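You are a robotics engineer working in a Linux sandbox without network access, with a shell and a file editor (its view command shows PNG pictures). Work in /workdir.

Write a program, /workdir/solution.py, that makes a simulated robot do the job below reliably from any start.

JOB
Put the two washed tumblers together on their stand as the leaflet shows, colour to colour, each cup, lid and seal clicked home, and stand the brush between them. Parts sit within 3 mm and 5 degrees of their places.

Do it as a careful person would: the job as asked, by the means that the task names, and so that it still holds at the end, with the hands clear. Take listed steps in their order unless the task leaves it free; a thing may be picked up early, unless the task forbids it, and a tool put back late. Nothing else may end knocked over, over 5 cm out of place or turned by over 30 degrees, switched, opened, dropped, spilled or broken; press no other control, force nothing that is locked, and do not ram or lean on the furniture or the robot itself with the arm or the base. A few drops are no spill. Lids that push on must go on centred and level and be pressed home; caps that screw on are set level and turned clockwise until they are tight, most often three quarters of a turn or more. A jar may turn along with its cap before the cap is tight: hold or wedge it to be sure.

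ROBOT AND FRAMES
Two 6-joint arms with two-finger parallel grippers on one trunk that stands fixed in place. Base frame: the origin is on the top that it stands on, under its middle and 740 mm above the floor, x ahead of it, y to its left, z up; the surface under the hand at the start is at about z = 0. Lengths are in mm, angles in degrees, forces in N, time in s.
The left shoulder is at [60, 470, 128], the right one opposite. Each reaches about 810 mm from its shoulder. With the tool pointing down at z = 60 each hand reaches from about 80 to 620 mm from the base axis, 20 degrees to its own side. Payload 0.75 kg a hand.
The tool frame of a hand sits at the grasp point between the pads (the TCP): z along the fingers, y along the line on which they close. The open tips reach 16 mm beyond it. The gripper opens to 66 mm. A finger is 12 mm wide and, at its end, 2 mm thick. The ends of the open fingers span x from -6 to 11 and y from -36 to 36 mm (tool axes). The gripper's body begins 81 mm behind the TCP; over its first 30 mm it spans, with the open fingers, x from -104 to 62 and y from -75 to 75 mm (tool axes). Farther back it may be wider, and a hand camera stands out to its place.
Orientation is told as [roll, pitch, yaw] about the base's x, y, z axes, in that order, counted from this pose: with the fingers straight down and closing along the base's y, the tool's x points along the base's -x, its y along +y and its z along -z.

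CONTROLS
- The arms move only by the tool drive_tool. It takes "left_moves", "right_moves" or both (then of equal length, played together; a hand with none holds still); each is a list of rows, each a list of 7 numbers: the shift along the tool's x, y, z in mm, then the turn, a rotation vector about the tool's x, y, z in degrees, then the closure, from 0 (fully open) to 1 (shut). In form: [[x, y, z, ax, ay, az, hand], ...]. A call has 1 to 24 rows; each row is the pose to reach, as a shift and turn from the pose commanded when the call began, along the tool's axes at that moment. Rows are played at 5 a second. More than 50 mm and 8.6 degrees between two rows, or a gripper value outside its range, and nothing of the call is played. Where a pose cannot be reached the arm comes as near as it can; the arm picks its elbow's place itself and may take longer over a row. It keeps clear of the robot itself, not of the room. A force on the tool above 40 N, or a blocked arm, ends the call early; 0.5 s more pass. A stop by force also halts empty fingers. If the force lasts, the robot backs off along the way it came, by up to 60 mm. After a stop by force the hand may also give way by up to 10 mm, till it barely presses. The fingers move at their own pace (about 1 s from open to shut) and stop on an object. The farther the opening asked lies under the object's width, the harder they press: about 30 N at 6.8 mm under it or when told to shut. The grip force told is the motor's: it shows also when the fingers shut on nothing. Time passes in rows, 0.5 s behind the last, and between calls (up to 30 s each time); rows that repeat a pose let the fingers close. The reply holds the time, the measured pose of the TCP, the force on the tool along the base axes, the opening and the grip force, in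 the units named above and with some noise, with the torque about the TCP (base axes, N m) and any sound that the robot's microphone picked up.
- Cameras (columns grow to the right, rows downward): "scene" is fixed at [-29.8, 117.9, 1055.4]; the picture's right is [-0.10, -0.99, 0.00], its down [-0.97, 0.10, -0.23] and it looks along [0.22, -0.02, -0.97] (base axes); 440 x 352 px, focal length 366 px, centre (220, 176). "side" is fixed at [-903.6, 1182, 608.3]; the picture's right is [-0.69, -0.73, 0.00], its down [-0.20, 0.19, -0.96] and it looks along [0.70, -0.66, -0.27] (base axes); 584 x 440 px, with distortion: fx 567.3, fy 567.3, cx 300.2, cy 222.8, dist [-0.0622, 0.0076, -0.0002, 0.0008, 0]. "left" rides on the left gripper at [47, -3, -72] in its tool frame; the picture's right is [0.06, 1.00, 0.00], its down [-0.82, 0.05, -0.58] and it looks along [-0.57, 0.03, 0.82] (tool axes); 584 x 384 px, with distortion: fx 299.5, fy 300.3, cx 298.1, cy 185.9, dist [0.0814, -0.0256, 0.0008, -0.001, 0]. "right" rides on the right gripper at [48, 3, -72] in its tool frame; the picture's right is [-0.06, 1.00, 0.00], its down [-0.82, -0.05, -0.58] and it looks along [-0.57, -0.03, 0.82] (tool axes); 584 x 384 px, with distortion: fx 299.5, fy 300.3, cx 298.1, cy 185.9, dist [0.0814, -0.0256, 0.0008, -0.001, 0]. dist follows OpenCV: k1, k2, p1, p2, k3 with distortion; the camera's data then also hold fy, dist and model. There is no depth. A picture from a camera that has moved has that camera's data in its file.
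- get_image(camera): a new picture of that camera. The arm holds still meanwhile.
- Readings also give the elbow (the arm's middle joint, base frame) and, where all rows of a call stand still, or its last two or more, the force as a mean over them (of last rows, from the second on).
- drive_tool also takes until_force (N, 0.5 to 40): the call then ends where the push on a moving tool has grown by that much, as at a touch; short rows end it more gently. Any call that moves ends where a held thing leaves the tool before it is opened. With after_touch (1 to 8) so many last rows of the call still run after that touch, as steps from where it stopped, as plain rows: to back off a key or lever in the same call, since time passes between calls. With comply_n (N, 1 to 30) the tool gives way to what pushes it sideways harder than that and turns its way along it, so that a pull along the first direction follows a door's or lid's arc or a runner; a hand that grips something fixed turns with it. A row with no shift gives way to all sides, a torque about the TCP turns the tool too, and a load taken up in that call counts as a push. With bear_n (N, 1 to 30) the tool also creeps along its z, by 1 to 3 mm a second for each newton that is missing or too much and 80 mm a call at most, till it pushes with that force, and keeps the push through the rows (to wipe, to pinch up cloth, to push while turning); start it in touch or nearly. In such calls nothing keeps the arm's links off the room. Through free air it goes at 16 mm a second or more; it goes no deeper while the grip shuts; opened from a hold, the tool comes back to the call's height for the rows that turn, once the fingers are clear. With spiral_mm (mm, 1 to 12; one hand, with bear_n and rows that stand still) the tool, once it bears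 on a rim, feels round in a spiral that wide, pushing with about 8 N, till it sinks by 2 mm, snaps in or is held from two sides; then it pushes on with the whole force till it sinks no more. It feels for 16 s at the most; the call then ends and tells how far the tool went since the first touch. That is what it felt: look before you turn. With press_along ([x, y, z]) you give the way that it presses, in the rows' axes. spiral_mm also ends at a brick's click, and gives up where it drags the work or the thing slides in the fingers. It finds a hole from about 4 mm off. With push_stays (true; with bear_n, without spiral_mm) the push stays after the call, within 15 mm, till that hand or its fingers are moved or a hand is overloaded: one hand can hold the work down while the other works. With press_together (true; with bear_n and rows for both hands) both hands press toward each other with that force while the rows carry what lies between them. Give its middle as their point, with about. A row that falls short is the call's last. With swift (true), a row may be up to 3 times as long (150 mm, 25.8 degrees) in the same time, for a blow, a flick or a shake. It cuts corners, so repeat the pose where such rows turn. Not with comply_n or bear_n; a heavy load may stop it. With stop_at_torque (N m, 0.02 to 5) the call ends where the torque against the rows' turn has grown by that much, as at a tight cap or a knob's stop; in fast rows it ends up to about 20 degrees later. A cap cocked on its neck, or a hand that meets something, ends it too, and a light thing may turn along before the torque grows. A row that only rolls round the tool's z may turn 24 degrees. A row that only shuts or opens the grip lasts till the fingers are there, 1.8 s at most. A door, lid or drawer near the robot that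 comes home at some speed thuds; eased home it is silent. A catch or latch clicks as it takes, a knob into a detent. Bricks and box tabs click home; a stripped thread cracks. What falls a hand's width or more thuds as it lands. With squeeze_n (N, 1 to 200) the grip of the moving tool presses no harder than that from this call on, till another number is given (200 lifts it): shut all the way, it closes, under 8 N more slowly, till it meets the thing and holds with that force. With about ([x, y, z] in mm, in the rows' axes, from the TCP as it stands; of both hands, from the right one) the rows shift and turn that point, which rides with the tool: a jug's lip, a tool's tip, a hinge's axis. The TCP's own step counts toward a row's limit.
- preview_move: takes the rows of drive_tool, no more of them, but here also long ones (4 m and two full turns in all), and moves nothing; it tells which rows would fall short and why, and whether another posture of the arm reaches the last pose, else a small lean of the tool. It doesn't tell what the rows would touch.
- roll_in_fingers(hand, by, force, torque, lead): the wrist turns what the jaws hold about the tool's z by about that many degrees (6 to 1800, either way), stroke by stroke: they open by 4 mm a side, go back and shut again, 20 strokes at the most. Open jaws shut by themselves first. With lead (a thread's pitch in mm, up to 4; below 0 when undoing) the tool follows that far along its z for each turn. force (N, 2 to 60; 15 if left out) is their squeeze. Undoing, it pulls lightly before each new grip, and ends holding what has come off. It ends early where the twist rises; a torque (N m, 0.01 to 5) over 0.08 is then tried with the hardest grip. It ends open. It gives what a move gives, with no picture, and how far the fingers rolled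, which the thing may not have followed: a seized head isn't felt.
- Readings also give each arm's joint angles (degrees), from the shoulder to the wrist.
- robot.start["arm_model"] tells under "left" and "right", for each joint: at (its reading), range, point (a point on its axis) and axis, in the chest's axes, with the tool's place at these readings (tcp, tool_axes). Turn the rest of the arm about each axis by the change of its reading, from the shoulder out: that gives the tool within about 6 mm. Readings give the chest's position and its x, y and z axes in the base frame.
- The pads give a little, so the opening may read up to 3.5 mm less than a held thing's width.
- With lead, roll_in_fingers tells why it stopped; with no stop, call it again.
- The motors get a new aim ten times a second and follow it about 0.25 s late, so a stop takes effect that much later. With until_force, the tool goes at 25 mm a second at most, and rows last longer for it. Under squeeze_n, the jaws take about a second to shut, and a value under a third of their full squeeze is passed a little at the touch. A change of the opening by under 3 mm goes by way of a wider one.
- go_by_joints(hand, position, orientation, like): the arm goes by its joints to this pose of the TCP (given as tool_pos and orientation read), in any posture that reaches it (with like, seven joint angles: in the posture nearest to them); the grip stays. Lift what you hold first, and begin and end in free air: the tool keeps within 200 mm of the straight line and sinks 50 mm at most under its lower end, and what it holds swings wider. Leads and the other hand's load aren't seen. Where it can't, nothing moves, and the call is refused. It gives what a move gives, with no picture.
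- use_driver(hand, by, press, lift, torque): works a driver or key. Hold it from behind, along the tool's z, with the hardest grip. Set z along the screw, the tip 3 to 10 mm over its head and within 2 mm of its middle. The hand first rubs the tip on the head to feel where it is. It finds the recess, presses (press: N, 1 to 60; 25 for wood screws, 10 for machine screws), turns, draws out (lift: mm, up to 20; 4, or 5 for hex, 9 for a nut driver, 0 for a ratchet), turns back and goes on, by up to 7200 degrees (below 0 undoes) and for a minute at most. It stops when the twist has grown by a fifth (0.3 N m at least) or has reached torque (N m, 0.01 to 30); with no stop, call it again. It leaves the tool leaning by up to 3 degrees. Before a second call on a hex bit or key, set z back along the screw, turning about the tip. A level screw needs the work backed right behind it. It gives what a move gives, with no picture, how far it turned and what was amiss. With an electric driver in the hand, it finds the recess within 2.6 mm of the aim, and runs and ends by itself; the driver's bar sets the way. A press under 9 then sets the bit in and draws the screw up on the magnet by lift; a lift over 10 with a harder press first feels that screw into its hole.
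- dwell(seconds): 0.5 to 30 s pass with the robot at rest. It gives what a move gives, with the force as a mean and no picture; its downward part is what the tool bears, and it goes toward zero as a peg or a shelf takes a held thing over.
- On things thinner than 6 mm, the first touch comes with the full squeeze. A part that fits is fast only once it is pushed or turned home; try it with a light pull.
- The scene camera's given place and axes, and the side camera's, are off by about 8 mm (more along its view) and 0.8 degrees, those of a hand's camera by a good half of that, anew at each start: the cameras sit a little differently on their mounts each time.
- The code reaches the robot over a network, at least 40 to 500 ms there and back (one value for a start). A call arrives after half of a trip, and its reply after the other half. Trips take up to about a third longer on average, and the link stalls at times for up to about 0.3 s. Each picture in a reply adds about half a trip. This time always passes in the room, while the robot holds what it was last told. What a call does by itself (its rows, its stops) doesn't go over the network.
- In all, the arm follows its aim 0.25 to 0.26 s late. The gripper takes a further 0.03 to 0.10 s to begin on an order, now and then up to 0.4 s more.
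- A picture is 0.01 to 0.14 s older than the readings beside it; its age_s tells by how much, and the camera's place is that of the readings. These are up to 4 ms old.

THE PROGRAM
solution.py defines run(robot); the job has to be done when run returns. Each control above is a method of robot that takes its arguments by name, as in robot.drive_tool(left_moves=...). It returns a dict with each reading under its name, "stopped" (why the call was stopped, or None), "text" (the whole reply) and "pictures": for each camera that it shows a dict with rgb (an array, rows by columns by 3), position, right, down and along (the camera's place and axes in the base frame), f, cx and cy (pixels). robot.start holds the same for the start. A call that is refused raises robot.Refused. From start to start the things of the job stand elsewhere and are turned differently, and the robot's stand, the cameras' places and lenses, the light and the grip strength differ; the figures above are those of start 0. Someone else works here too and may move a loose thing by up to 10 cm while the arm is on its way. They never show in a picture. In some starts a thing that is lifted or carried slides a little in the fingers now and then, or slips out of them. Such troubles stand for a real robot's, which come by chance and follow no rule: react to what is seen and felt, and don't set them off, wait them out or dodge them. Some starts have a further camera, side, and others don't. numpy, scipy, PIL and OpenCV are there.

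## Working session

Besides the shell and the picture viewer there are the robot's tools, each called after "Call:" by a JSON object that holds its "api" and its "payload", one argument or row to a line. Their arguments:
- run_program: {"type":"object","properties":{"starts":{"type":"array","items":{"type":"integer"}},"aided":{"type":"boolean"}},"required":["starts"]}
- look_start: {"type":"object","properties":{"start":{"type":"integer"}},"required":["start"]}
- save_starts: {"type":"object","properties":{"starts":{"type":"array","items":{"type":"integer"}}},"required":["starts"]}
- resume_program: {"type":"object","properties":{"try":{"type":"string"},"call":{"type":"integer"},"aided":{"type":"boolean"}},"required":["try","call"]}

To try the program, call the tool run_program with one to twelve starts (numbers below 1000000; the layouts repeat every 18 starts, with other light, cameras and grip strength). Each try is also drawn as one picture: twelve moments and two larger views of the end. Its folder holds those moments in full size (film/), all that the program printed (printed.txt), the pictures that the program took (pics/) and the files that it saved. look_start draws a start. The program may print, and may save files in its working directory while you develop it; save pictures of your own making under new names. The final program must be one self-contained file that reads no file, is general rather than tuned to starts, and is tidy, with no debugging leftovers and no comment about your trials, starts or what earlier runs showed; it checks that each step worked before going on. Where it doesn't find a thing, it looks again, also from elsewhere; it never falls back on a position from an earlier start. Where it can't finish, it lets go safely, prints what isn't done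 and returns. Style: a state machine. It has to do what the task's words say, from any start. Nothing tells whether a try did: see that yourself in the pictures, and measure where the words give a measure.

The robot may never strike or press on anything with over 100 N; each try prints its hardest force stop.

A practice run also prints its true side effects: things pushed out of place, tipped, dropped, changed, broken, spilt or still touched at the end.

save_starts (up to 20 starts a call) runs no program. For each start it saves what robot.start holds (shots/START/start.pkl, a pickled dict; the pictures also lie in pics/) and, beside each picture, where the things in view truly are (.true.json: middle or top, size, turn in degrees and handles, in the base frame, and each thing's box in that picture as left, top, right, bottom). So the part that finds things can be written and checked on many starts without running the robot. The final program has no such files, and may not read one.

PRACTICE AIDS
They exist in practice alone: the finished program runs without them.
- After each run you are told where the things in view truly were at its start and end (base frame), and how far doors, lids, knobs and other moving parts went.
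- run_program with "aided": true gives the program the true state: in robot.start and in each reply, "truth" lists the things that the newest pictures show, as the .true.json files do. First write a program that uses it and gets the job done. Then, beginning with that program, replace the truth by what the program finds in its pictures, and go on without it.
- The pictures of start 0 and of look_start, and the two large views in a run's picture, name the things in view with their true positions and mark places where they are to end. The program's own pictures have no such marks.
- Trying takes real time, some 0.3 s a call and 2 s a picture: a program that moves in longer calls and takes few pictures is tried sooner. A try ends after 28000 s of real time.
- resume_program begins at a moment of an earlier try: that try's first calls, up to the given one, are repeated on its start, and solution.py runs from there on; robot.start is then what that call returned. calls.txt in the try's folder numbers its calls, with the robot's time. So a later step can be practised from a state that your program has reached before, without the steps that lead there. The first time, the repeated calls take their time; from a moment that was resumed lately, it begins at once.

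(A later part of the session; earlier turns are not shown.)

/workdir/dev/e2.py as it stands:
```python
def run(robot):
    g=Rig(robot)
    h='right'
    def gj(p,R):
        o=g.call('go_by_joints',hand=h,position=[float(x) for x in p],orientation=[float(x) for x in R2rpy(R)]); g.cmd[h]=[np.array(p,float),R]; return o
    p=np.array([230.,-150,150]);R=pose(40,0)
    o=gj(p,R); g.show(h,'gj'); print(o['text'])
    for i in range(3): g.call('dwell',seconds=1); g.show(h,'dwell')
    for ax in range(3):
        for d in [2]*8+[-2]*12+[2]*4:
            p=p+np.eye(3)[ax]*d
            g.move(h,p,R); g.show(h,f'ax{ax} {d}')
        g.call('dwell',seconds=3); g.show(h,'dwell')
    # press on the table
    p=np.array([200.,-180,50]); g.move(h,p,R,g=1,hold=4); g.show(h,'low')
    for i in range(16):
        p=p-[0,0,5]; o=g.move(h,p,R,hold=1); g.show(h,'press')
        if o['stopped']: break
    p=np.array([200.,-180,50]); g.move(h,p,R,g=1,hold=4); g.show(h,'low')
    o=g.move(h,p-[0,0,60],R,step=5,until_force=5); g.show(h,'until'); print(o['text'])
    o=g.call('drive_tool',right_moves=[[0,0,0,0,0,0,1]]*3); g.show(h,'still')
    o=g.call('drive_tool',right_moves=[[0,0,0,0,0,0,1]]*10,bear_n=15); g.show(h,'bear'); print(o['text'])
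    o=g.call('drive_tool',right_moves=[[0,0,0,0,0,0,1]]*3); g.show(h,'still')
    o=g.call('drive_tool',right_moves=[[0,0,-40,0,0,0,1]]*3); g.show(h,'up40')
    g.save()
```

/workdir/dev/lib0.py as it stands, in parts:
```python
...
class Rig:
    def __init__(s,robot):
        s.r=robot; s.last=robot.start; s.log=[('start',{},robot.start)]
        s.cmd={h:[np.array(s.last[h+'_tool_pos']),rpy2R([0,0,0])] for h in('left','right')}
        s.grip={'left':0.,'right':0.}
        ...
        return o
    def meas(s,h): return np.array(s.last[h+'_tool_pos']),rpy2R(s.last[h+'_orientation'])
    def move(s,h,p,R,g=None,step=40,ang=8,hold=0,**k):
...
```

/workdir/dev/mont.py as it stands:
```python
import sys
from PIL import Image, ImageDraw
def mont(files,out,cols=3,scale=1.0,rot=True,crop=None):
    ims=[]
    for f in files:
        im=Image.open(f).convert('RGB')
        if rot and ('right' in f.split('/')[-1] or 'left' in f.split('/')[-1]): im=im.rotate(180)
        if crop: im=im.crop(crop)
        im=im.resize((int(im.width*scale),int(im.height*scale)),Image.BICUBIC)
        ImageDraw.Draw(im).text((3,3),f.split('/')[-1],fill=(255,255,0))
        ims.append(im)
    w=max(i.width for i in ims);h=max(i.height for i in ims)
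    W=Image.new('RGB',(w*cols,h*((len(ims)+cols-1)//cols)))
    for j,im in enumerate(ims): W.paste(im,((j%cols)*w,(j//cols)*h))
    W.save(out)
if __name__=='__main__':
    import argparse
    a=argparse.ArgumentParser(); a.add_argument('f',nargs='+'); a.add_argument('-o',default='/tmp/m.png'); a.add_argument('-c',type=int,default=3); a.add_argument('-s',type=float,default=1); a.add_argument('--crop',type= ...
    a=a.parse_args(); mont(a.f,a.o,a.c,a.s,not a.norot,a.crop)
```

```bash
cd /workdir; grep -E '^(gj|dwell|ax|low|press|until|STOP)' runs/004_start0/printed.txt | sed -e 's/right t/t/; s/meas \[[^]]*\] \[[^]]*\]//; s/ w .*//' | cut -c1-200 | awk 'NR<30 || (NR>55)' 
```

```text
gj t 2.2  m-c [-0.9 -0.1 -8.9] [-1.6  0.9 -0.1] F [1.0, 3.4, 0.1]
dwell t 3.7  m-c [-1.1 -0.5 -9.3] [-1.6  0.9 -0.1] F [0.8, 2.5, 1.1]
dwell t 5.3  m-c [-1.1 -0.6 -9.3] [-1.6  0.9 -0.1] F [1.8, 3.3, 1.2]
dwell t 6.8  m-c [-1.2 -0.7 -9.2] [-1.6  0.9 -0.1] F [0.4, 2.0, -1.0]
ax0 2 t 7.6  m-c [-2.3 -1.3 -9.3] [-1.5  0.8 -0.1] F [0.6, 0.4, -1.3]
ax0 2 t 8.3  m-c [-2.7 -1.9 -9.1] [-1.5  0.8 -0.1] F [0.7, 0.3, -0.1]
ax0 2 t 9.1  m-c [-2.3 -3.4 -9.1] [-1.5  0.8 -0.1] F [-0.3, -0.3, -0.6]
ax0 2 t 9.8  m-c [-2.4 -3.  -7.8] [-1.3  0.8 -0.1] F [-0.6, -1.8, -1.2]
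ax0 2 t 10.6  m-c [-3.1 -3.2 -7.1] [-1.1  0.7 -0.1] F [-0.2, -0.3, -1.0]
ax0 2 t 11.3  m-c [-3.3 -2.6 -5.9] [-0.9  0.6 -0.1] F [-1.3, -2.1, -0.6]
ax0 2 t 12.1  m-c [-2.9 -2.8 -5.3] [-0.8  0.5 -0.1] F [-1.0, -0.8, 0.3]
ax0 2 t 12.9  m-c [-3.2 -3.  -5.5] [-0.8  0.5  0. ] F [-2.4, -1.3, -1.2]
ax0 -2 t 13.6  m-c [-0.7 -3.  -5.6] [-0.8  0.5 -0.1] F [-0.5, -1.9, -0.8]
ax0 -2 t 14.4  m-c [ 0.3 -2.3 -5.6] [-0.8  0.5 -0.1] F [-1.1, -1.6, -0.8]
ax0 -2 t 15.1  m-c [ 0.5 -1.8 -6.3] [-0.9  0.6 -0.1] F [1.3, -0.2, 1.1]
ax0 -2 t 15.9  m-c [ 0.6 -1.6 -6.7] [-1.   0.6 -0.1] F [-0.1, 2.2, 0.6]
ax0 -2 t 16.6  m-c [ 0.5 -1.7 -7.9] [-1.2  0.8 -0.1] F [1.1, 2.2, 0.0]
ax0 -2 t 17.4  m-c [ 1.2 -1.6 -8.3] [-1.3  0.8 -0.1] F [1.8, 1.9, 0.5]
ax0 -2 t 18.1  m-c [ 0.8 -0.5 -8.8] [-1.3  0.8 -0.1] F [1.0, 1.4, 0.3]
ax0 -2 t 18.9  m-c [ 0.2 -0.7 -9.5] [-1.5  0.8 -0.1] F [1.8, 3.1, 0.8]
ax0 -2 t 19.7  m-c [ 0.9 -0.4 -8.7] [-1.5  0.8 -0.1] F [1.1, 2.5, 0.8]
ax0 -2 t 20.4  m-c [ 0.2 -1.  -9.5] [-1.6  0.9 -0.1] F [1.1, 2.2, -0.3]
ax0 -2 t 21.2  m-c [ 0.8 -1.4 -9.1] [-1.6  0.9 -0.1] F [2.1, 3.4, -0.5]
ax0 -2 t 21.9  m-c [ 1.  -1.2 -9.7] [-1.6  0.9 -0.1] F [2.5, 3.1, 0.0]
ax0 2 t 22.7  m-c [-1.1 -1.3 -9.7] [-1.6  0.9 -0.1] F [0.8, 2.6, -0.5]
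ax0 2 t 23.4  m-c [-2.3 -2.  -9.6] [-1.6  0.9 -0.1] F [0.6, -0.3, -0.9]
ax0 2 t 24.2  m-c [-2.6 -2.2 -9.2] [-1.5  0.8 -0.1] F [-0.9, 0.0, -1.2]
ax0 2 t 25.0  m-c [-3.3 -2.7 -9. ] [-1.5  0.8 -0.1] F [-0.3, -0.6, -1.1]
dwell t 28.5  m-c [-2.3 -2.6 -8.6] [-1.3  0.8 -0.1] F [-1.2, -0.2, -0.8]
ax2 2 t 51.9  m-c [-1.6 -3.4 -7.3] [-1.   0.6 -0.1] F [-1.2, -0.5, -0.2]
ax2 2 t 52.6  m-c [-1.4 -3.2 -8. ] [-1.1  0.7 -0.1] F [-0.3, -0.8, -0.6]
ax2 2 t 53.4  m-c [-1.2 -2.9 -8.4] [-1.1  0.7 -0.1] F [-0.4, -2.0, -1.0]
ax2 2 t 54.2  m-c [-1.1 -2.6 -9. ] [-1.1  0.7 -0.1] F [-0.9, -1.3, -0.9]
ax2 2 t 54.9  m-c [-0.8 -2.5 -8.5] [-1.3  0.8 -0.1] F [-0.6, -1.0, -1.5]
ax2 2 t 55.7  m-c [ -1.1  -2.9 -10.3] [-1.3  0.8 -0.1] F [-0.7, -0.5, -1.0]
ax2 2 t 56.4  m-c [ -1.2  -2.7 -10.2] [-1.3  0.8 -0.1] F [-1.3, -0.8, -1.9]
ax2 -2 t 57.2  m-c [-1.2 -2.7 -8.1] [-1.3  0.8 -0.1] F [-0.1, 0.6, 0.4]
ax2 -2 t 58.0  m-c [-0.5 -1.8 -6.2] [-1.1  0.7 -0.1] F [1.0, 1.1, 0.1]
ax2 -2 t 58.7  m-c [-0.5 -1.4 -5.6] [-1.   0.6 -0.1] F [-0.3, 1.5, 0.5]
ax2 -2 t 59.5  m-c [-0.5 -1.4 -4.6] [-0.9  0.6 -0.1] F [0.7, 0.7, 2.4]
ax2 -2 t 60.2  m-c [-0.3 -1.2 -3.6] [-0.8  0.5 -0.1] F [0.0, 0.2, 0.2]
ax2 -2 t 61.0  m-c [-0.3 -1.  -2.6] [-0.6  0.4 -0.1] F [1.1, 0.5, 1.2]
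ax2 -2 t 61.7  m-c [-0.7 -1.7 -3.2] [-0.7  0.5 -0.1] F [0.1, 0.6, 0.5]
ax2 -2 t 62.5  m-c [-0.7 -1.8 -2.4] [-0.7  0.5 -0.1] F [-0.1, -0.2, 0.5]
ax2 -2 t 63.2  m-c [-0.6 -1.8 -1.7] [-0.6  0.4 -0.1] F [0.4, 0.6, 0.8]
ax2 -2 t 64.0  m-c [-0.3 -1.2 -1. ] [-0.4  0.3 -0.1] F [0.1, 0.0, 1.7]
ax2 -2 t 64.8  m-c [-0.5 -1.5 -0.8] [-0.4  0.3 -0.1] F [0.8, 0.1, 1.3]
ax2 -2 t 65.7  m-c [-0.8 -1.5 -1. ] [-0.5  0.4 -0.1] F [0.3, -0.6, 1.4]
ax2 2 t 66.5  m-c [-0.8 -1.5 -3.4] [-0.5  0.4 -0.1] F [0.0, -0.9, 0.2]
ax2 2 t 67.2  m-c [-1.  -2.1 -5.3] [-0.7  0.5 -0.1] F [-0.9, -1.3, -1.8]
ax2 2 t 68.0  m-c [-1.1 -2.7 -6.7] [-0.9  0.6 -0.1] F [-1.6, -1.4, 0.0]
ax2 2 t 68.8  m-c [-1.  -2.5 -7.9] [-0.9  0.6 -0.1] F [-0.1, -0.9, -1.3]
dwell t 72.3  m-c [-0.9 -2.2 -7.4] [-0.9  0.6 -0.1] F [-1.1, -0.8, -1.1]
low t 74.2  m-c [ 1.7 -2.4  0.6] [-0.3  0.2 -0.1] F [-0.9, 1.2, 1.3]
press t 75.2  m-c [ 1.3 -2.4  0.3] [-0.3  0.2 -0.2] F [0.1, 0.0, 1.1]
press t 76.2  m-c [ 1.  -2.   0.2] [-0.3  0.2 -0.2] F [-0.3, -0.1, 1.2]
press t 77.1  m-c [ 0.6 -1.9  0.1] [-0.3  0.2 -0.2] F [0.8, 0.5, 1.5]
press t 78.1  m-c [ 0.7 -1.5  0.4] [-0.3  0.2 -0.2] F [0.1, 0.2, 1.5]
press t 79.0  m-c [ 0.3 -1.4  0.3] [-0.3  0.2 -0.2] F [-0.4, 0.2, 0.3]
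press t 80.0  m-c [ 0.  -2.2  0.2] [-0.3  0.2 -0.2] F [0.3, -0.4, 1.6]
press t 81.0  m-c [ 0.3 -1.8  1.6] [-0.3  0.2 -0.2] F [-0.8, -3.2, 13.0]
press t 81.9  m-c [ 0.3 -1.8  6.4] [-0.3  0.3 -0.2] F [-5.7, -10.0, 30.0]
STOP stopped in row 2 (right hand): the force on the tool passed its limit at 47 N (the readings are from after the stop); the commanded pose is now the measured one
press t 82.8  m-c [ 0.2 -1.9 11.7] [-0.1  0.1 -0. ] F [0.1, 0.4, 0.6]
low t 84.6  m-c [-1.6 -4.6  4.9] [-1.   0.4 -0.2] F [-0.6, 0.6, -2.5]
STOP stopped in row 12 (right hand): the force on the tool changed by as much as was asked; the commanded pose now lies on the row's line, as far along as the tool got
until t 87.5  m-c [ 0.4 -0.9 26.8] [ 0.1 -0.  -0.2] F [-0.5, -0.7, -0.9]
```

```bash
cd /workdir/dev; cat > kin.py <<'EOF'
import numpy as np
from scipy.spatial.transform import Rotation as Rot
R0=np.diag([-1.,1,-1])
def rpy2R(o): return Rot.from_euler('xyz',o,degrees=True).as_matrix()@R0
def R2rpy(R): return Rot.from_matrix(R@R0).as_euler('xyz',degrees=True)
def rz(a): c,s=np.cos(a),np.sin(a); return np.array([[c,-s,0],[s,c,0],[0,0,1.]])
def ry(a): c,s=np.cos(a),np.sin(a); return np.array([[c,0,s],[0,1.,0],[-s,0,c]])
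SH={'left':np.array([60.,470,128]),'right':np.array([60.,-470,128])}
SG={'left':np.array([-1,1,1,-1,1,-1.]),'right':np.ones(6)}
UP=np.array([59.55,0,300.]);L1=np.linalg.norm(UP);L2=300.;L3=199.7;A0=np.arctan2(UP[0],UP[2])
def fk(h,q):
    a=np.radians(q)*SG[h]
    R=rz(a[0])@ry(a[1]); p=SH[h]+R@UP
    R=R@ry(a[2])@rz(a[3]); p=p+R[:,2]*L2
    R=R@ry(a[4])@rz(a[5]); return p+R[:,2]*L3,R
def ik(h,p,R,near=None):
    w=p-R[:,2]*L3-SH[h]; a0=np.arctan2(w[1],w[0]); r=np.hypot(w[0],w[1]); d=np.linalg.norm(w)
    c=(d*d-L1*L1-L2*L2)/(2*L1*L2)
    if abs(c)>1: return None
    b=np.arccos(c); a1=np.arctan2(r,w[2])-np.arctan2(L2*np.sin(b),L1+L2*c)-A0; a2=b+A0
    M=(rz(a0)@ry(a1+a2)).T@R
    a4=np.arccos(np.clip(M[2,2],-1,1)); a3=np.arctan2(M[1,2],M[0,2]); a5=np.arctan2(M[2,1],-M[2,0])
    wrap=lambda x:(x+180)%360-180
    s=[wrap(np.degrees(x)*SG[h]) for x in ([a0,a1,a2,a3,a4,a5],[a0,a1,a2,a3+np.pi,-a4,a5+np.pi])]
    if near is None: return s[0]
    return min(s,key=lambda x:np.abs(x-near).sum())
def q6(o,h): q=o[h+'_joint angles']; return np.array(q[:2]+q[3:])
EOF
python3 - <<'EOF'
import pickle,numpy as np
from kin import *
np.set_printoptions(precision=2,suppress=True,linewidth=150)
L=pickle.load(open('../runs/004_start0/log.pkl','rb'))
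h='right'
print(ik('left',np.array(L[0][2]['left_tool_pos']),rpy2R(L[0][2]['left_orientation'])),q6(L[0][2],'left'))
import matplotlib
EOF
python3 - <<'EOF'
import pickle,numpy as np
from kin import *
np.set_printoptions(precision=2,suppress=True,linewidth=150)
L=pickle.load(open('../runs/004_start0/log.pkl','rb'))
h='right'
qp=None
for n,k,o in L[1:84]:
    if n=='go_by_joints': p=np.array(k['position']);R=rpy2R(k['orientation'])
    elif n=='drive_tool':
        r=np.array(k['right_moves'][-1]); p=p+R@r[:3]; R=R@Rot.from_rotvec(r[3:6],degrees=True).as_matrix()
    qc=ik(h,p,R); qm=ik(h,np.array(o[h+'_tool_pos']),rpy2R(o[h+'_orientation']))
    if qp is not None and L.index((n,k,o))%2==0: print(n[:5],'dqc',qc-qp,'e',qm-qc, 'e_read',q6(o,h)-qc)
    qp=qc
EOF
```

```text
[  4.19 -17.26 102.36  -0.15  95.61   4.18] [  4.2 -17.3 102.3  -0.1  95.7   4.1]
dwell dqc [0. 0. 0. 0. 0. 0.] e [0.07 1.43 0.06 0.09 0.31 0.14] e_read [0.08 1.41 0.11 0.1  0.39 0.08]
dwell dqc [0. 0. 0. 0. 0. 0.] e [0.07 1.38 0.1  0.09 0.32 0.14] e_read [0.08 1.31 0.11 0.1  0.29 0.08]
drive dqc [-0.28  0.17 -0.22  0.    0.04 -0.28] e [0.21 1.   0.56 0.04 0.15 0.29] e_read [0.24 0.96 0.54 0.1  0.2  0.24]
drive dqc [-0.27  0.18 -0.22  0.    0.05 -0.27] e [0.08 0.64 0.75 0.04 0.1  0.16] e_read [0.08 0.61 0.78 0.1  0.11 0.08]
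drive dqc [-0.27  0.18 -0.23  0.    0.05 -0.27] e [ 0.21  0.24  0.87  0.07 -0.07  0.29] e_read [0.23 0.26 0.83 0.1  0.02 0.23]
drive dqc [-0.27  0.18 -0.23  0.    0.05 -0.27] e [ 0.18  0.1   0.96  0.03 -0.12  0.17] e_read [ 0.17  0.1   0.88  0.1  -0.08  0.17]
drive dqc [ 0.27 -0.18  0.23  0.   -0.05  0.27] e [-0.23  0.53  0.43  0.03 -0.02 -0.15] e_read [-0.27  0.56  0.43  0.1   0.02 -0.17]
drive dqc [ 0.27 -0.18  0.22  0.   -0.05  0.27] e [-0.21  0.86  0.24  0.02  0.07 -0.12] e_read [-0.32  0.91  0.18  0.1   0.11 -0.22]
drive dqc [ 0.28 -0.17  0.22  0.   -0.04  0.28] e [-0.31  1.2   0.14  0.04  0.15 -0.23] e_read [-0.36  1.26  0.04  0.1   0.2  -0.36]
drive dqc [ 0.28 -0.17  0.21  0.   -0.04  0.28] e [-0.1   1.46  0.06  0.04  0.19 -0.02] e_read [-0.12  1.51  0.01  0.1   0.29 -0.12]
drive dqc [ 0.28 -0.17  0.21  0.   -0.04  0.28] e [-0.16  1.47  0.06  0.1   0.27 -0.09] e_read [-0.18  1.54 -0.01  0.1   0.37 -0.18]
drive dqc [ 0.28 -0.16  0.2   0.   -0.04  0.28] e [-0.29  1.51  0.05  0.11  0.24 -0.23] e_read [-0.25  1.48  0.08  0.1   0.25 -0.25]
drive dqc [-0.28  0.17 -0.21  0.    0.04 -0.28] e [0.12 1.11 0.54 0.11 0.16 0.18] e_read [0.12 1.14 0.49 0.1  0.17 0.12]
drive dqc [-0.28  0.17 -0.21  0.    0.04 -0.28] e [0.23 0.82 0.77 0.06 0.12 0.31] e_read [0.18 0.81 0.81 0.1  0.09 0.18]
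drive dqc [ 0.15  0.32 -0.4   0.    0.08  0.15] e [ 0.    0.4   0.9   0.09 -0.03  0.08] e_read [-0.07  0.49  0.81  0.1   0.01 -0.07]
drive dqc [ 0.14  0.32 -0.41  0.    0.08  0.14] e [-0.2   0.24  0.83  0.07 -0.12 -0.12] e_read [-0.16  0.24  0.92  0.1  -0.16 -0.16]
drive dqc [ 0.14  0.32 -0.41  0.    0.09  0.14] e [-0.19  0.24  0.73  0.03 -0.11 -0.1 ] e_read [-0.24  0.3   0.74  0.1  -0.04 -0.24]
drive dqc [ 0.14  0.32 -0.42  0.    0.09  0.14] e [-0.24  0.3   0.7   0.04 -0.15 -0.15] e_read [-0.32  0.35  0.67  0.1  -0.02 -0.22]
drive dqc [-0.14 -0.32  0.42  0.   -0.09 -0.14] e [-0.03  0.53  0.37  0.04 -0.04  0.06] e_read [-0.02  0.55  0.37  0.1  -0.02 -0.02]
drive dqc [-0.14 -0.32  0.41  0.   -0.09 -0.14] e [ 0.13  1.18 -0.06  0.1   0.15  0.2 ] e_read [ 0.16  1.2  -0.06  0.1   0.16  0.16]
drive dqc [-0.14 -0.32  0.41  0.   -0.09 -0.14] e [ 0.16  1.58 -0.09  0.11  0.31  0.22] e_read [ 0.14  1.64 -0.18  0.1   0.34  0.14]
drive dqc [-0.15 -0.32  0.4   0.   -0.08 -0.15] e [0.19 1.5  0.02 0.06 0.19 0.27] e_read [ 0.13  1.59 -0.09  0.1   0.31  0.13]
drive dqc [-0.15 -0.32  0.4   0.   -0.08 -0.15] e [ 0.21  1.46 -0.04  0.05  0.28  0.29] e_read [ 0.13  1.43 -0.09  0.1   0.36  0.13]
drive dqc [-0.15 -0.32  0.39  0.   -0.07 -0.15] e [0.26 1.5  0.2  0.08 0.11 0.33] e_read [0.23 1.57 0.12 0.1  0.12 0.23]
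drive dqc [ 0.15  0.32 -0.39  0.    0.07  0.15] e [0.03 1.14 0.56 0.07 0.1  0.1 ] e_read [0.03 1.07 0.62 0.1  0.12 0.03]
drive dqc [ 0.15  0.32 -0.4   0.    0.08  0.15] e [-0.1   0.38  0.78  0.1  -0.12 -0.02] e_read [-0.07  0.43  0.71  0.1  -0.04 -0.07]
dwell dqc [0. 0. 0. 0. 0. 0.] e [-0.06  0.27  0.76  0.06 -0.08  0.02] e_read [-0.12  0.31  0.81  0.1  -0.11 -0.12]
drive dqc [ 0.   -0.09 -0.28  0.    0.37  0.  ] e [-0.05  0.4   0.94  0.04 -0.18  0.03] e_read [-0.12  0.49  0.87  0.1  -0.06 -0.12]
drive dqc [ 0.   -0.09 -0.29  0.    0.37  0.  ] e [-0.09  0.61  0.9   0.08 -0.25 -0.02] e_read [-0.12  0.67  0.83  0.1  -0.2  -0.12]
drive dqc [ 0.   -0.08 -0.29  0.    0.37  0.  ] e [-0.11  0.84  0.64  0.06  0.01 -0.03] e_read [-0.12  0.83  0.71  0.1  -0.04 -0.12]
drive dqc [ 0.   -0.08 -0.3   0.    0.37 -0.  ] e [-0.09  0.88  0.91  0.1  -0.22 -0.02] e_read [-0.12  0.99  0.9   0.1  -0.19 -0.12]
drive dqc [ 0.    0.08  0.29  0.   -0.37 -0.  ] e [-0.11  0.73  0.31  0.08  0.22 -0.03] e_read [-0.12  0.73  0.21  0.1   0.36 -0.12]
drive dqc [ 0.    0.08  0.29  0.   -0.37  0.  ] e [-0.09  0.59  0.17  0.1   0.28 -0.01] e_read [-0.12  0.57  0.13  0.1   0.3  -0.12]
drive dqc [ 0.    0.09  0.28  0.   -0.37  0.  ] e [-0.08  0.39  0.03  0.08  0.31  0.  ] e_read [-0.12  0.39 -0.03  0.1   0.44 -0.12]
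drive dqc [ 0.    0.09  0.28  0.   -0.37  0.  ] e [-0.1   0.28  0.12  0.12  0.41 -0.03] e_read [-0.12  0.31  0.11  0.1   0.49 -0.12]
drive dqc [ 0.    0.1   0.27  0.   -0.37  0.  ] e [-0.1   0.15  0.01  0.1   0.34 -0.03] e_read [-0.12  0.21 -0.04  0.1   0.43 -0.12]
drive dqc [ 0.    0.1   0.27  0.   -0.37 -0.  ] e [-0.07  0.12  0.05  0.14  0.42 -0.01] e_read [-0.12  0.11  0.12  0.1   0.47 -0.12]
drive dqc [ 0.   -0.1  -0.27  0.    0.37 -0.  ] e [-0.08  0.37  0.6   0.12 -0.15 -0.01] e_read [-0.12  0.31  0.66  0.1  -0.07 -0.12]
drive dqc [ 0.   -0.1  -0.28  0.    0.37  0.  ] e [-0.1   0.56  0.86  0.1  -0.39 -0.03] e_read [-0.12  0.61  0.81  0.1  -0.31 -0.12]
drive dqc [  2.21   1.1   19.79   0.   -20.89   2.21] e [-0.5  -0.07 -0.05  0.09  0.52 -0.45] e_read [-0.53 -0.09 -0.08  0.1   0.58 -0.53]
drive dqc [ 0.    0.6   0.38  0.   -0.99  0.  ] e [-0.36 -0.02 -0.03  0.09  0.45 -0.22] e_read [-0.33  0.01 -0.06  0.1   0.55 -0.33]Traceback (most recent call last):
  File "<stdin>", line 7, in <module>
ModuleNotFoundError: No module named 'matplotlib'
```

```bash
cd /workdir/dev; cat > lib1.py <<'EOF'
import pickle,time,cv2
def Rz(a): return rz(np.radians(a))
def Ry(a): return ry(np.radians(a))
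def azim(h,p): return np.degrees(np.arctan2(p[1]-SH[h][1],p[0]-SH[h][0]))
def radial(h,p,lean=0,twist=0): return Rz(azim(h,p))@Ry(-lean)@Rz(twist)@R0
HALF=np.array([.22,.68,.45,.15,.35,.2]); MID=np.array([0,.8,.45,0,.05,0])
class Rig:
    def __init__(s,robot):
        s.r=robot; s.last=robot.start; s.log=[('start',{},robot.start)]
        s.cmd={};s.grip={'left':0.,'right':0.}; s.mid={h:MID.copy() for h in SH}
        for h in SH: s.sync(h)
    def sync(s,h,e=None): s.cmd[h]=fk(h,s.q(h)-(s.mid[h] if e is None else e))
    def q(s,h): 
        q=ik(h,*s.meas(h),near=q6(s.last,h)); 
        return q if q is not None and np.abs(q-q6(s.last,h)).max()<.4 else q6(s.last,h)
    def call(s,name,**k):
        o=getattr(s.r,name)(**k); s.log.append((name,k,o))
        if 'left_tool_pos' in o: s.last=o
        if 'truth' in o: s.truth={t['name']:t for t in o['truth']}
        return o
    def meas(s,h): return np.array(s.last[h+'_tool_pos']),rpy2R(s.last[h+'_orientation'])
    def play(s,h,poses,**k):
        o=None
        for i in range(0,len(poses),24):
            p0,Rc=s.cmd[h]; ch=poses[i:i+24]
            rows=[[*map(float,Rc.T@(p-p0)),*map(float,Rot.from_matrix(Rc.T@R).as_rotvec(degrees=True)),s.grip[h]] for p,R in ch]
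            o=s.call('drive_tool',**{h+'_moves':rows},**k); s.cmd[h]=ch[-1]
            extra=[l for l in o['text'].split('\n') if l.split(':')[0] not in s.log[0][2] and 'allow a turn' not in l and 'mean force' not in l and 'stops so far' not in l]
            if extra: print('   >>',extra)
            if o['stopped'] or 'out of reach' in o['text']: s.sync(h,np.zeros(6)); break
        return o
    def line(s,h,p,R,g=None,step=40,ang=8,hold=0,**k):
        if g is not None: s.grip[h]=g
        p0,Rc=s.cmd[h]; w=Rot.from_matrix(Rc.T@R).as_rotvec(degrees=True); p=np.array(p,float)
        n=max(1,int(np.ceil(max(np.linalg.norm(p-p0)/step,np.linalg.norm(w)/ang))))
        P=[(p0+(p-p0)*i/n,Rc@Rot.from_rotvec(w*i/n,degrees=True).as_matrix()) for i in range(1,n+1)]
        return s.play(h,P+P[-1:]*hold,**k)
    def joints(s,h,q,g=None,step=40,hold=0,**k):
        if g is not None: s.grip[h]=g
        q0=ik(h,*s.cmd[h],near=s.q(h)); n=1
        while True:
            P=[s.cmd[h]]+[fk(h,q0+(q-q0)*i/n) for i in range(1,n+1)]
            if all(np.linalg.norm(a[0]-b[0])<step and np.degrees(Rot.from_matrix(a[1].T@b[1]).magnitude())<8 for a,b in zip(P,P[1:])): break
            n+=1
        return s.play(h,P[1:]+P[-1:]*hold,**k)
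    def goto(s,h,p,R,g=None,tries=1,tol=.7,**k):
        p=np.array(p,float)
        for it in range(tries):
            qm=s.q(h); qg=ik(h,p,R,near=qm*[1,1,1,0,1,1]); 
            if qg is None: print('unreachable',p); return None
            d=qg-qm; sg=np.where(np.abs(d)>.04,np.sign(d),0)
            o=s.joints(h,qg-s.mid[h]+sg*HALF,g=g,**k)
            if o['stopped']: return o
            qn=s.q(h); e=qn-ik(h,*s.cmd[h],near=qn); mv=np.abs(qn-qm)>.1
            s.mid[h][mv]=(e+np.sign(qn-qm)*HALF)[mv]
            if np.linalg.norm(s.meas(h)[0]-p)<tol: break
        s.err=s.meas(h)[0]-p; s.its=it+1
        return o
    def show(s,h,tag=''):
        p,R=s.meas(h); pc,Rc=s.cmd[h]; L=s.last
        print(tag,h,'t',L['clock'],'p',p,L[h+'_orientation'],'m-c',np.round(p-pc,1),'F',L[h+'_contact_force'],'w',L[h+'_grip_width'],L[h+'_gripper_force'])
    def pic(s,c):
        o=s.call('get_image',camera=c); o['readings']=s.last; return o
    def save(s): pickle.dump(s.log,open('log.pkl','wb'))
def aimcam(h,c,lean,dist,twist=0,off=0):
    R=radial(h,c,lean,twist); a=np.radians(35-off); al=R@np.array([-np.sin(a),0,np.cos(a)])
    p=np.array(c)-al*dist-R@np.array([47,0,-72.]); return p,radial(h,p,lean,twist)
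EOF
cat > e3.py <<'EOF'
def run(robot):
    g=Rig(robot); T={t['name']:t for t in robot.start['truth']}
    def go(h,p,R,tries=1):
        g.goto(h,p,R,tries=tries); print(h,np.round(p),'err',np.round(g.err,1),g.its,'mid',np.round(g.mid[h],2))
    def up(h,z=200):
        p,R=g.meas(h); p=np.array([p[0],p[1],max(z,p[2])]); go(h,p,R)
    p=np.array([330,330,260]); go('left',p,radial('left',p))
    for h,name,views in [('right','orange tumbler lid',[(0,125,8),(30,120,8)]),('right','orange straw seal',[(-15,120,8),(0,105,8),(35,110,8)]),
                   ('right','tumbler stand',[(0,260,14),(-15,200,14),(20,200,14)]),('right','teal silicone boot',[(10,135,8),(35,135,8)]),
                   ('left','teal tumbler lid',[(-10,125,8),(35,120,8)]),('left','teal straw seal',[(-10,105,8),(35,110,8)]),('left','orange tumbler',[(0,250,14),(30,200,14)])]:
        if h=='left' and name=='teal tumbler lid':
            p=np.array([300,-380,260]); go('right',p,radial('right',p))
            c=np.array(T['straw rest']['centre']);
            for l,d,o in[(0,250,14),(-15,200,14)]:
                go('right',*aimcam('right',c,l,d,0,o)); g.pic('right')
        c=np.array(T[name]['centre'])
        p,R=aimcam(h,c,*views[0][:2],0,views[0][2]); go(h,[p[0],p[1],max(p[2],190)],R)
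        for lean,dist,off in views:
            go(h,*aimcam(h,c,lean,dist,0,off),tries=3); g.pic(h)
        up(h)
    g.save()
EOF
cat kin.py lib1.py e3.py > ../solution.py
```

```text
(no output)
```

Call:
{"api": "run_program", "payload": {
  "starts": [3],
  "aided": true
}}

```text
start 3: the program crashed; ended at 48 s after 50 calls; force stops 0; side effects: none; picture: runs/005_start3/film.png
truly, at the start (base frame, mm): tumbler stand middle [366.0, -106.0, 29.0], turned -91.0 degrees; teal silicone boot middle [474.0, -108.0, 15.0], turned -2.0 degrees; teal straw middle [360.0, -507.0, 18.0], turned -78.0 degrees; orange silicone boot middle [270.0, 22.0, 15.0], turned -95.0 degrees; orange straw middle [341.0, -421.0, 18.0], turned -78.0 degrees; straw brush middle [369.0, -459.0, 19.0], turned -78.0 degrees; teal tumbler middle [453.0, 48.0, 53.0], turned -78.0 degrees; teal tumbler lid middle [229.0, 192.0, 11.0], turned -86.0 degrees; teal straw seal middle [355.0, 295.0, 10.0], turned -100.0 degrees; orange tumbler middle [479.0, 160.0, 53.0], turned 64.0 degrees; orange tumbler lid middle [443.0, -304.0, 11.0], turned -102.0 degrees; orange straw seal middle [285.0, -305.0, 10.0], turned -99.0 degrees; leaflet middle [627.0, -140.0, 133.0], turned -89.0 degrees
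truly, at the end (base frame, mm): tumbler stand middle [350.0, -120.0, 29.0], turned -93.0 degrees; teal silicone boot middle [456.0, -49.0, 15.0], turned 10.0 degrees; teal straw middle [360.0, -507.0, 18.0], turned -78.0 degrees; orange silicone boot middle [270.0, 22.0, 15.0], turned -95.0 degrees; orange straw middle [341.0, -421.0, 18.0], turned -78.0 degrees; straw brush middle [369.0, -459.0, 19.0], turned -78.0 degrees; teal tumbler middle [453.0, 48.0, 53.0], turned -78.0 degrees; teal tumbler lid middle [229.0, 192.0, 11.0], turned -86.0 degrees; teal straw seal middle [355.0, 295.0, 10.0], turned -100.0 degrees; orange tumbler middle [479.0, 160.0, 53.0], turned 64.0 degrees; orange tumbler lid middle [443.0, -304.0, 11.0], turned -102.0 degrees; orange straw seal middle [285.0, -305.0, 10.0], turned -99.0 degrees; straw rest middle [350.0, -464.0, 10.0], turned -78.0 degrees; leaflet middle [627.0, -140.0, 133.0], turned -89.0 degrees
left [330 330 260] err [-0.3  1.3  2. ] 1 mid [-0.19  0.21  0.66  0.   -0.28  0.02]
right [ 434. -308.  190.] err [ 3.4 -1.3 -1.1] 1 mid [-0.21  1.33 -0.07 -0.3   0.03  0.04]
right [ 434. -308.   50.] err [-2.5  0.5 -0.7] 3 mid [-0.01  1.18  0.11  0.04  0.36  0.16]
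right [ 421. -314.   38.] err [ 3.7 -0.1  2.4] 3 mid [-0.26  1.54  0.58  0.21  0.19 -0.81]
right [ 425. -314.  200.] err [-1.1 -0.7  5.8] 1 mid [-0.26  0.54  0.84 -0.08 -0.16 -0.14]
right [ 286. -304.  190.] err [0.1 1.5 0.5] 1 mid [-0.04  0.65  0.6  -0.06 -0.13 -0.07]
right [ 286. -304.   46.] err [1.5 0.7 1.6] 3 mid [-0.21  0.6   0.41  0.11  0.36 -0.12]
right [ 284. -305.   32.] err [ 0.9 -0.1  0.8] 3 mid [-0.25  0.55  0.42 -0.03  0.22 -0.08]
right [ 271. -315.   30.] err [0.5 0.2 2.2] 3 mid [ 0.25 -0.02  0.26 -5.31  0.65  5.45]
right [ 272. -315.  200.] err [-9.   9.5 -0.2] 1 mid [-0.13 -0.69  0.92 -0.06  0.18 -0.03]
right [ 336. -141.  200.] err [  0.7   3.3 -11.4] 1 mid [ 0.13  0.72  1.08 -0.16 -0.39 -0.02]
right [ 336. -141.  200.] err [ 0.4 -2.4 -1.7] 3 mid [-0.08  1.33  0.36 -0.06  0.17 -0.09]
right [ 370. -102.  146.] err [-2.   2.8  0.7] 3 mid [ 0.24  2.06  0.31 -0.04  0.45 -0.02]
right [ 326. -154.  128.] err [ 0.2 -2.4 -1.7] 3 mid [-0.12  1.11  0.3  -0.23  0.41  0.08]
right [ 326. -156.  200.] err [0.3 0.5 3.1] 1 mid [-0.12  1.02 -0.15 -0.23  0.75 -0.32]
right [ 457. -123.  190.] err [ 0.7 -2.1 -4.9] 1 mid [-0.47  0.9   0.97  0.12 -0.05 -0.06]
right [ 457. -123.   60.] err [-2.3  1.7  1.3] 3 mid [ 0.04  0.99  0.11  0.02  0.81 -0.07]
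right [ 444. -134.   46.] err [ 3.6 -0.1  5.9] 3 mid [-0.98 -1.29 -1.35  0.81 -1.03  5.94]
right [ 448. -134.  200.] err [ -9.7  -2.4 -35.6] 1 mid [ 0.04  1.06  0.34 -0.23  0.42 -0.47]
right [ 300 -380  260] err [-0.8  2.6  5.9] 1 mid [ 0.51  0.43 -0.24 -0.05  0.43  0.57]
Traceback (most recent call last):
  File "solution.py", line 107, in run
    c=np.array(T['straw rest']['centre']);
               ~^^^^^^^^^^^^^^
KeyError: 'straw rest'
```

```bash
cd /workdir; ls runs/005_start3/pics/*.png | tr '\n' ' '; python3 dev/mont.py $(ls runs/005_start3/pics/*_right.png | tail -n +2 | head -12) -c 3 -s 1
```

```text
runs/005_start3/pics/000_left.png runs/005_start3/pics/000_right.png runs/005_start3/pics/000_scene.png runs/005_start3/pics/000_side.png runs/005_start3/pics/007_right.png runs/005_start3/pics/011_right.png runs/005_start3/pics/019_right.png runs/005_start3/pics/023_right.png runs/005_start3/pics/028_right.png runs/005_start3/pics/035_right.png runs/005_start3/pics/039_right.png runs/005_start3/pics/044_right.png runs/005_start3/pics/051_right.png runs/005_start3/pics/055_right.png 
```

View /tmp/m.png

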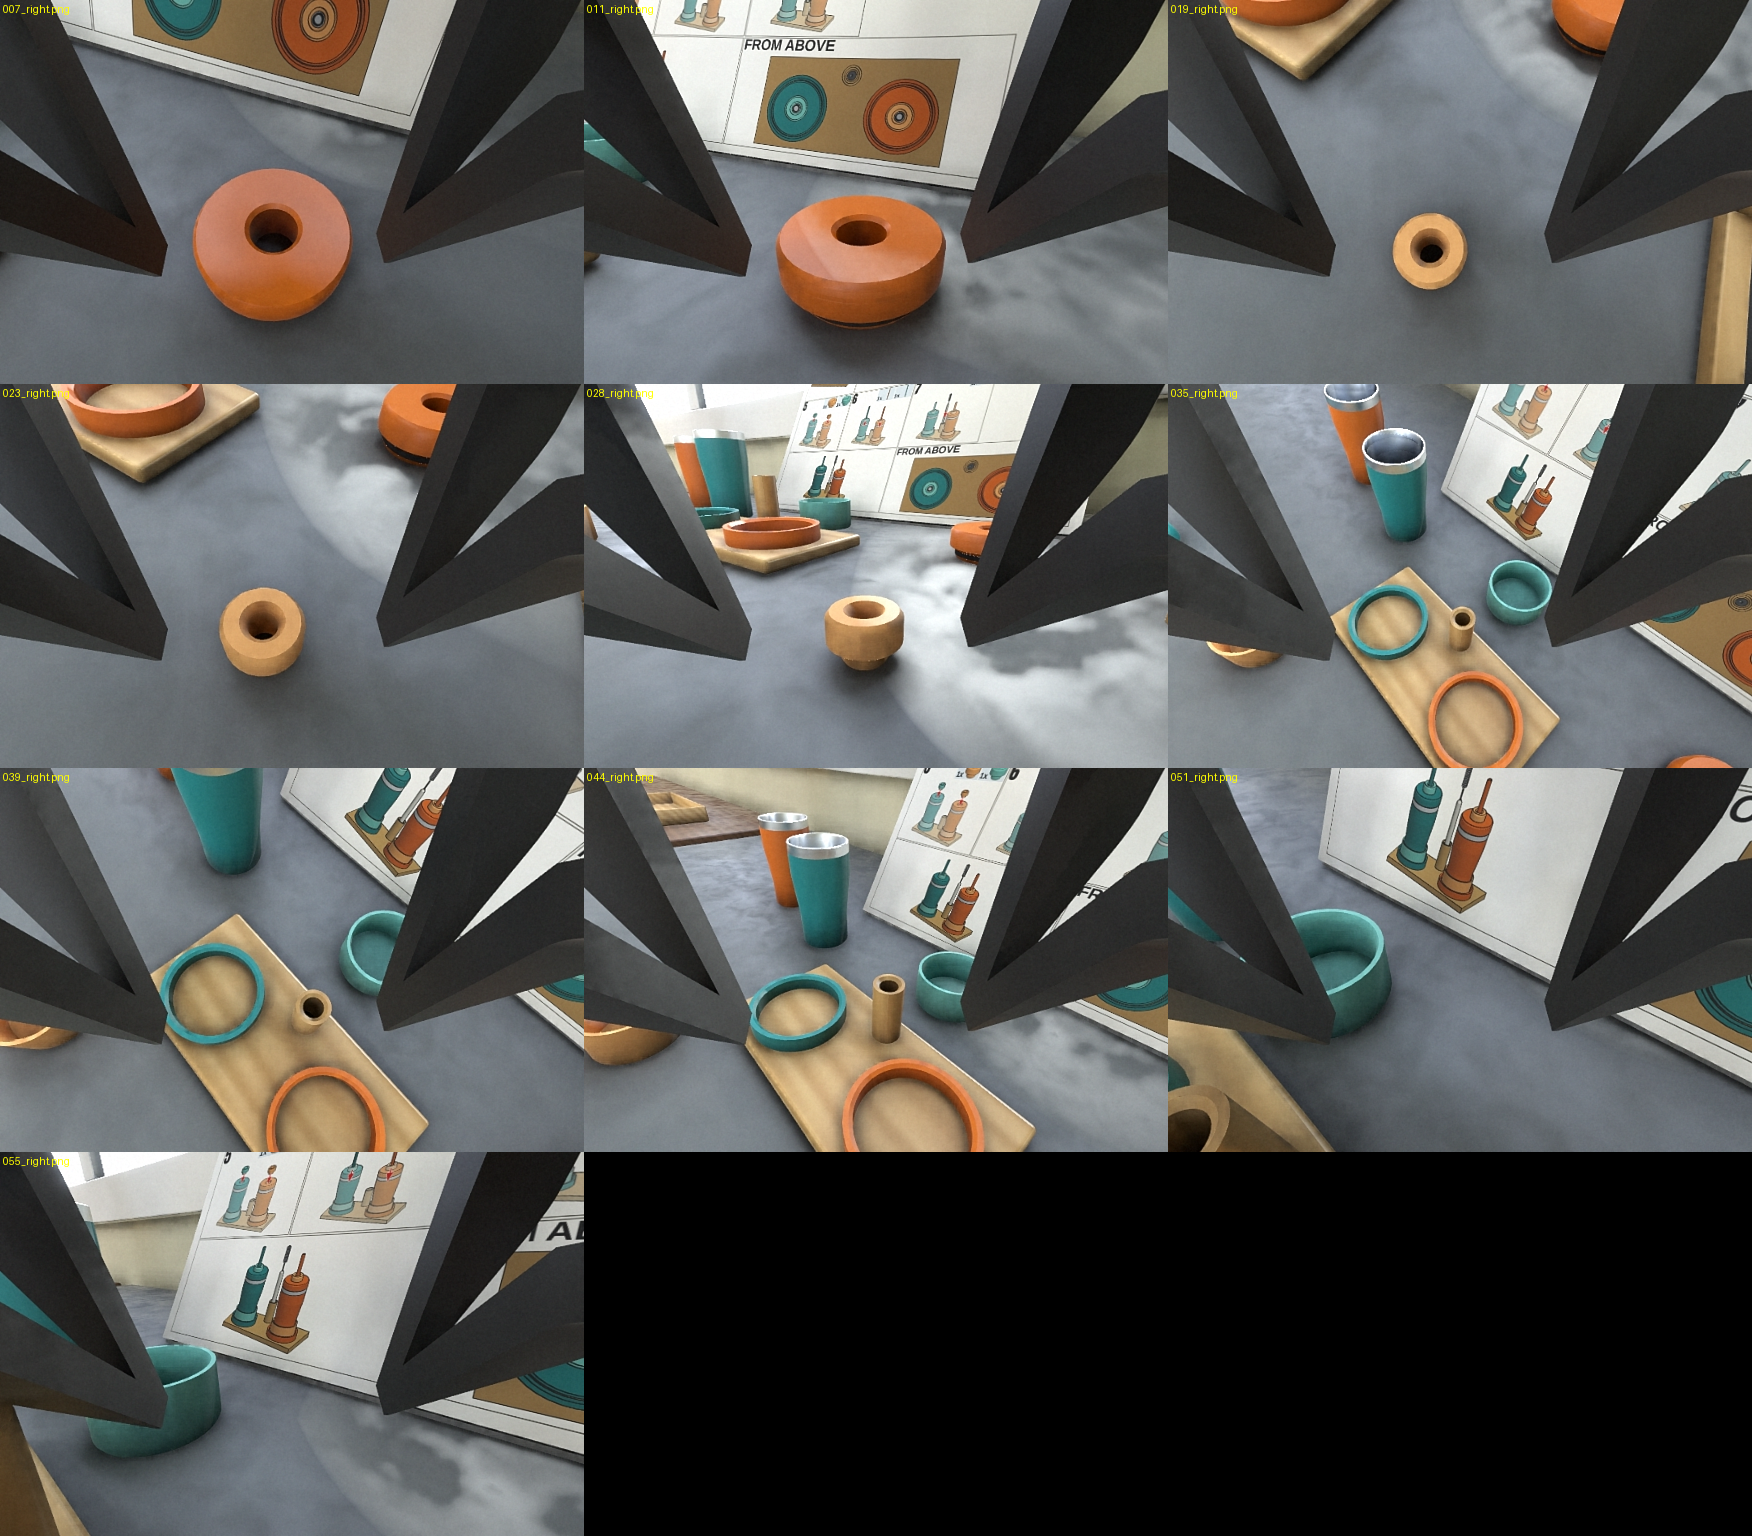

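```bash
cd /workdir/dev; cat > e4.py <<'EOF'
def run(robot):
    g=Rig(robot); rng=np.random.default_rng(1); D=[]
    try:
      for h,p,lean in[('right',[340,-110,170],0),('right',[300,-330,170],0),('left',[330,20,190],25)]:
        if h=='left': pp=[300,-330,220]; g.goto('right',pp,radial('right',pp))
        R=radial(h,p,lean); q0=ik(h,np.array(p,float),R)
        g.call('go_by_joints',hand=h,position=[float(x) for x in p],orientation=[float(x) for x in R2rpy(R)]); g.cmd[h]=(np.array(p,float),R)
        qc=ik(h,*g.cmd[h],near=g.q(h)); q0=qc.copy(); D.append((h,qc,g.q(h),0,0))
        for i in range(50):
            qn=q0+rng.normal(size=6)*np.array([.5,1,1,.6,.8,.6])*(1 if i%10 else 5) if i%2==0 else qc+rng.normal(size=6)*.25
            n=[1,3][rng.integers(2)] if i%10>2 else 3; hold=[0,2][rng.integers(2)]
            g.play(h,[fk(h,qc+(qn-qc)*k/n) for k in range(1,n+1)]+[fk(h,qn)]*hold); qc=qn
            D.append((h,qc,g.q(h),n,hold))
    finally:
        pickle.dump(D,open('D.pkl','wb')); g.save()
EOF
cat kin.py lib1.py e4.py > ../solution.py
```

```text
(no output)
```

Call:
{"api": "run_program", "payload": {
  "starts": [3]
}}

```text
start 3: the program ran to its end; ended at 192 s after 154 calls; force stops 0; side effects: none; picture: runs/006_start3/film.png
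truly, at the start (base frame, mm): tumbler stand middle [366.0, -106.0, 29.0], turned -91.0 degrees; teal silicone boot middle [474.0, -108.0, 15.0], turned -2.0 degrees; teal straw middle [360.0, -507.0, 18.0], turned -78.0 degrees; orange silicone boot middle [270.0, 22.0, 15.0], turned -95.0 degrees; orange straw middle [341.0, -421.0, 18.0], turned -78.0 degrees; straw brush middle [369.0, -459.0, 19.0], turned -78.0 degrees; teal tumbler middle [453.0, 48.0, 53.0], turned -78.0 degrees; teal tumbler lid middle [229.0, 192.0, 11.0], turned -86.0 degrees; teal straw seal middle [355.0, 295.0, 10.0], turned -100.0 degrees; orange tumbler middle [479.0, 160.0, 53.0], turned 64.0 degrees; orange tumbler lid middle [443.0, -304.0, 11.0], turned -102.0 degrees; orange straw seal middle [285.0, -305.0, 10.0], turned -99.0 degrees; leaflet middle [627.0, -140.0, 133.0], turned -89.0 degrees
truly, at the end (base frame, mm): tumbler stand middle [366.0, -106.0, 29.0], turned -91.0 degrees; teal silicone boot middle [474.0, -108.0, 15.0], turned -2.0 degrees; teal straw middle [360.0, -507.0, 18.0], turned -78.0 degrees; orange silicone boot middle [270.0, 22.0, 15.0], turned -95.0 degrees; orange straw middle [341.0, -421.0, 18.0], turned -78.0 degrees; straw brush middle [369.0, -459.0, 19.0], turned -78.0 degrees; teal tumbler middle [453.0, 48.0, 53.0], turned -78.0 degrees; teal tumbler lid middle [229.0, 192.0, 11.0], turned -86.0 degrees; teal straw seal middle [355.0, 295.0, 10.0], turned -100.0 degrees; orange tumbler middle [479.0, 160.0, 53.0], turned 64.0 degrees; orange tumbler lid middle [443.0, -304.0, 11.0], turned -102.0 degrees; orange straw seal middle [285.0, -305.0, 10.0], turned -99.0 degrees; straw rest middle [350.0, -464.0, 10.0], turned -78.0 degrees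; leaflet middle [627.0, -140.0, 133.0], turned -89.0 degrees
```

```bash
cd /workdir/dev; cat > plot.py <<'EOF'
import numpy as np, cv2
def scatter(panels,out,cols=3,w=420,h=300):
    ims=[]
    for title,sets in panels:
        im=np.full((h,w,3),255,np.uint8)
        X=np.concatenate([np.asarray(s[0],float) for s in sets]);Y=np.concatenate([np.asarray(s[1],float) for s in sets])
        x0,x1,y0,y1=X.min(),X.max()+1e-9,Y.min(),Y.max()+1e-9
        f=lambda x,y:(int(40+(x-x0)/(x1-x0)*(w-50)),int(h-20-(y-y0)/(y1-y0)*(h-40)))
        cv2.line(im,f(x0,0),f(x1,0),(200,200,200));cv2.line(im,f(0,y0),f(0,y1),(200,200,200))
        for k,s in enumerate(sets):
            for x,y in zip(*s[:2]): cv2.circle(im,f(x,y),2,[(255,0,0),(0,0,255),(0,150,0),(0,150,255),(150,0,150),(0,0,0)][k%6],-1)
        for t,p in[(title,(60,12)),(f'{y1:.2f}',(0,22)),(f'{y0:.2f}',(0,h-22)),(f'{x0:.2f}',(30,h-4)),(f'{x1:.2f}',(w-50,h-4))]: cv2.putText(im,t,p,0,.4,(0,0,0))
        ims.append(im)
    while len(ims)%cols: ims.append(np.full((h,w,3),255,np.uint8))
    cv2.imwrite(out,np.vstack([np.hstack(ims[i:i+cols]) for i in range(0,len(ims),cols)]))
EOF
python3 - <<'EOF'
import pickle,numpy as np
from plot import *
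D=pickle.load(open('../runs/006_start3/D.pkl','rb'))
P=[]
for j in range(6):
    S=[]
    for b in range(3):
        d=D[b*51:(b+1)*51]
        x=[np.clip(d[i][1][j]-d[i-1][2][j],-3,3) for i in range(1,51)]; y=[d[i][2][j]-d[i][1][j] for i in range(1,51)]
        S.append((x,y))
    P.append((f'joint {j}: x=cmd-prev meas, y=meas-cmd',S))
scatter(P,'/tmp/m.png')
EOF
```

```text
(no output)
```

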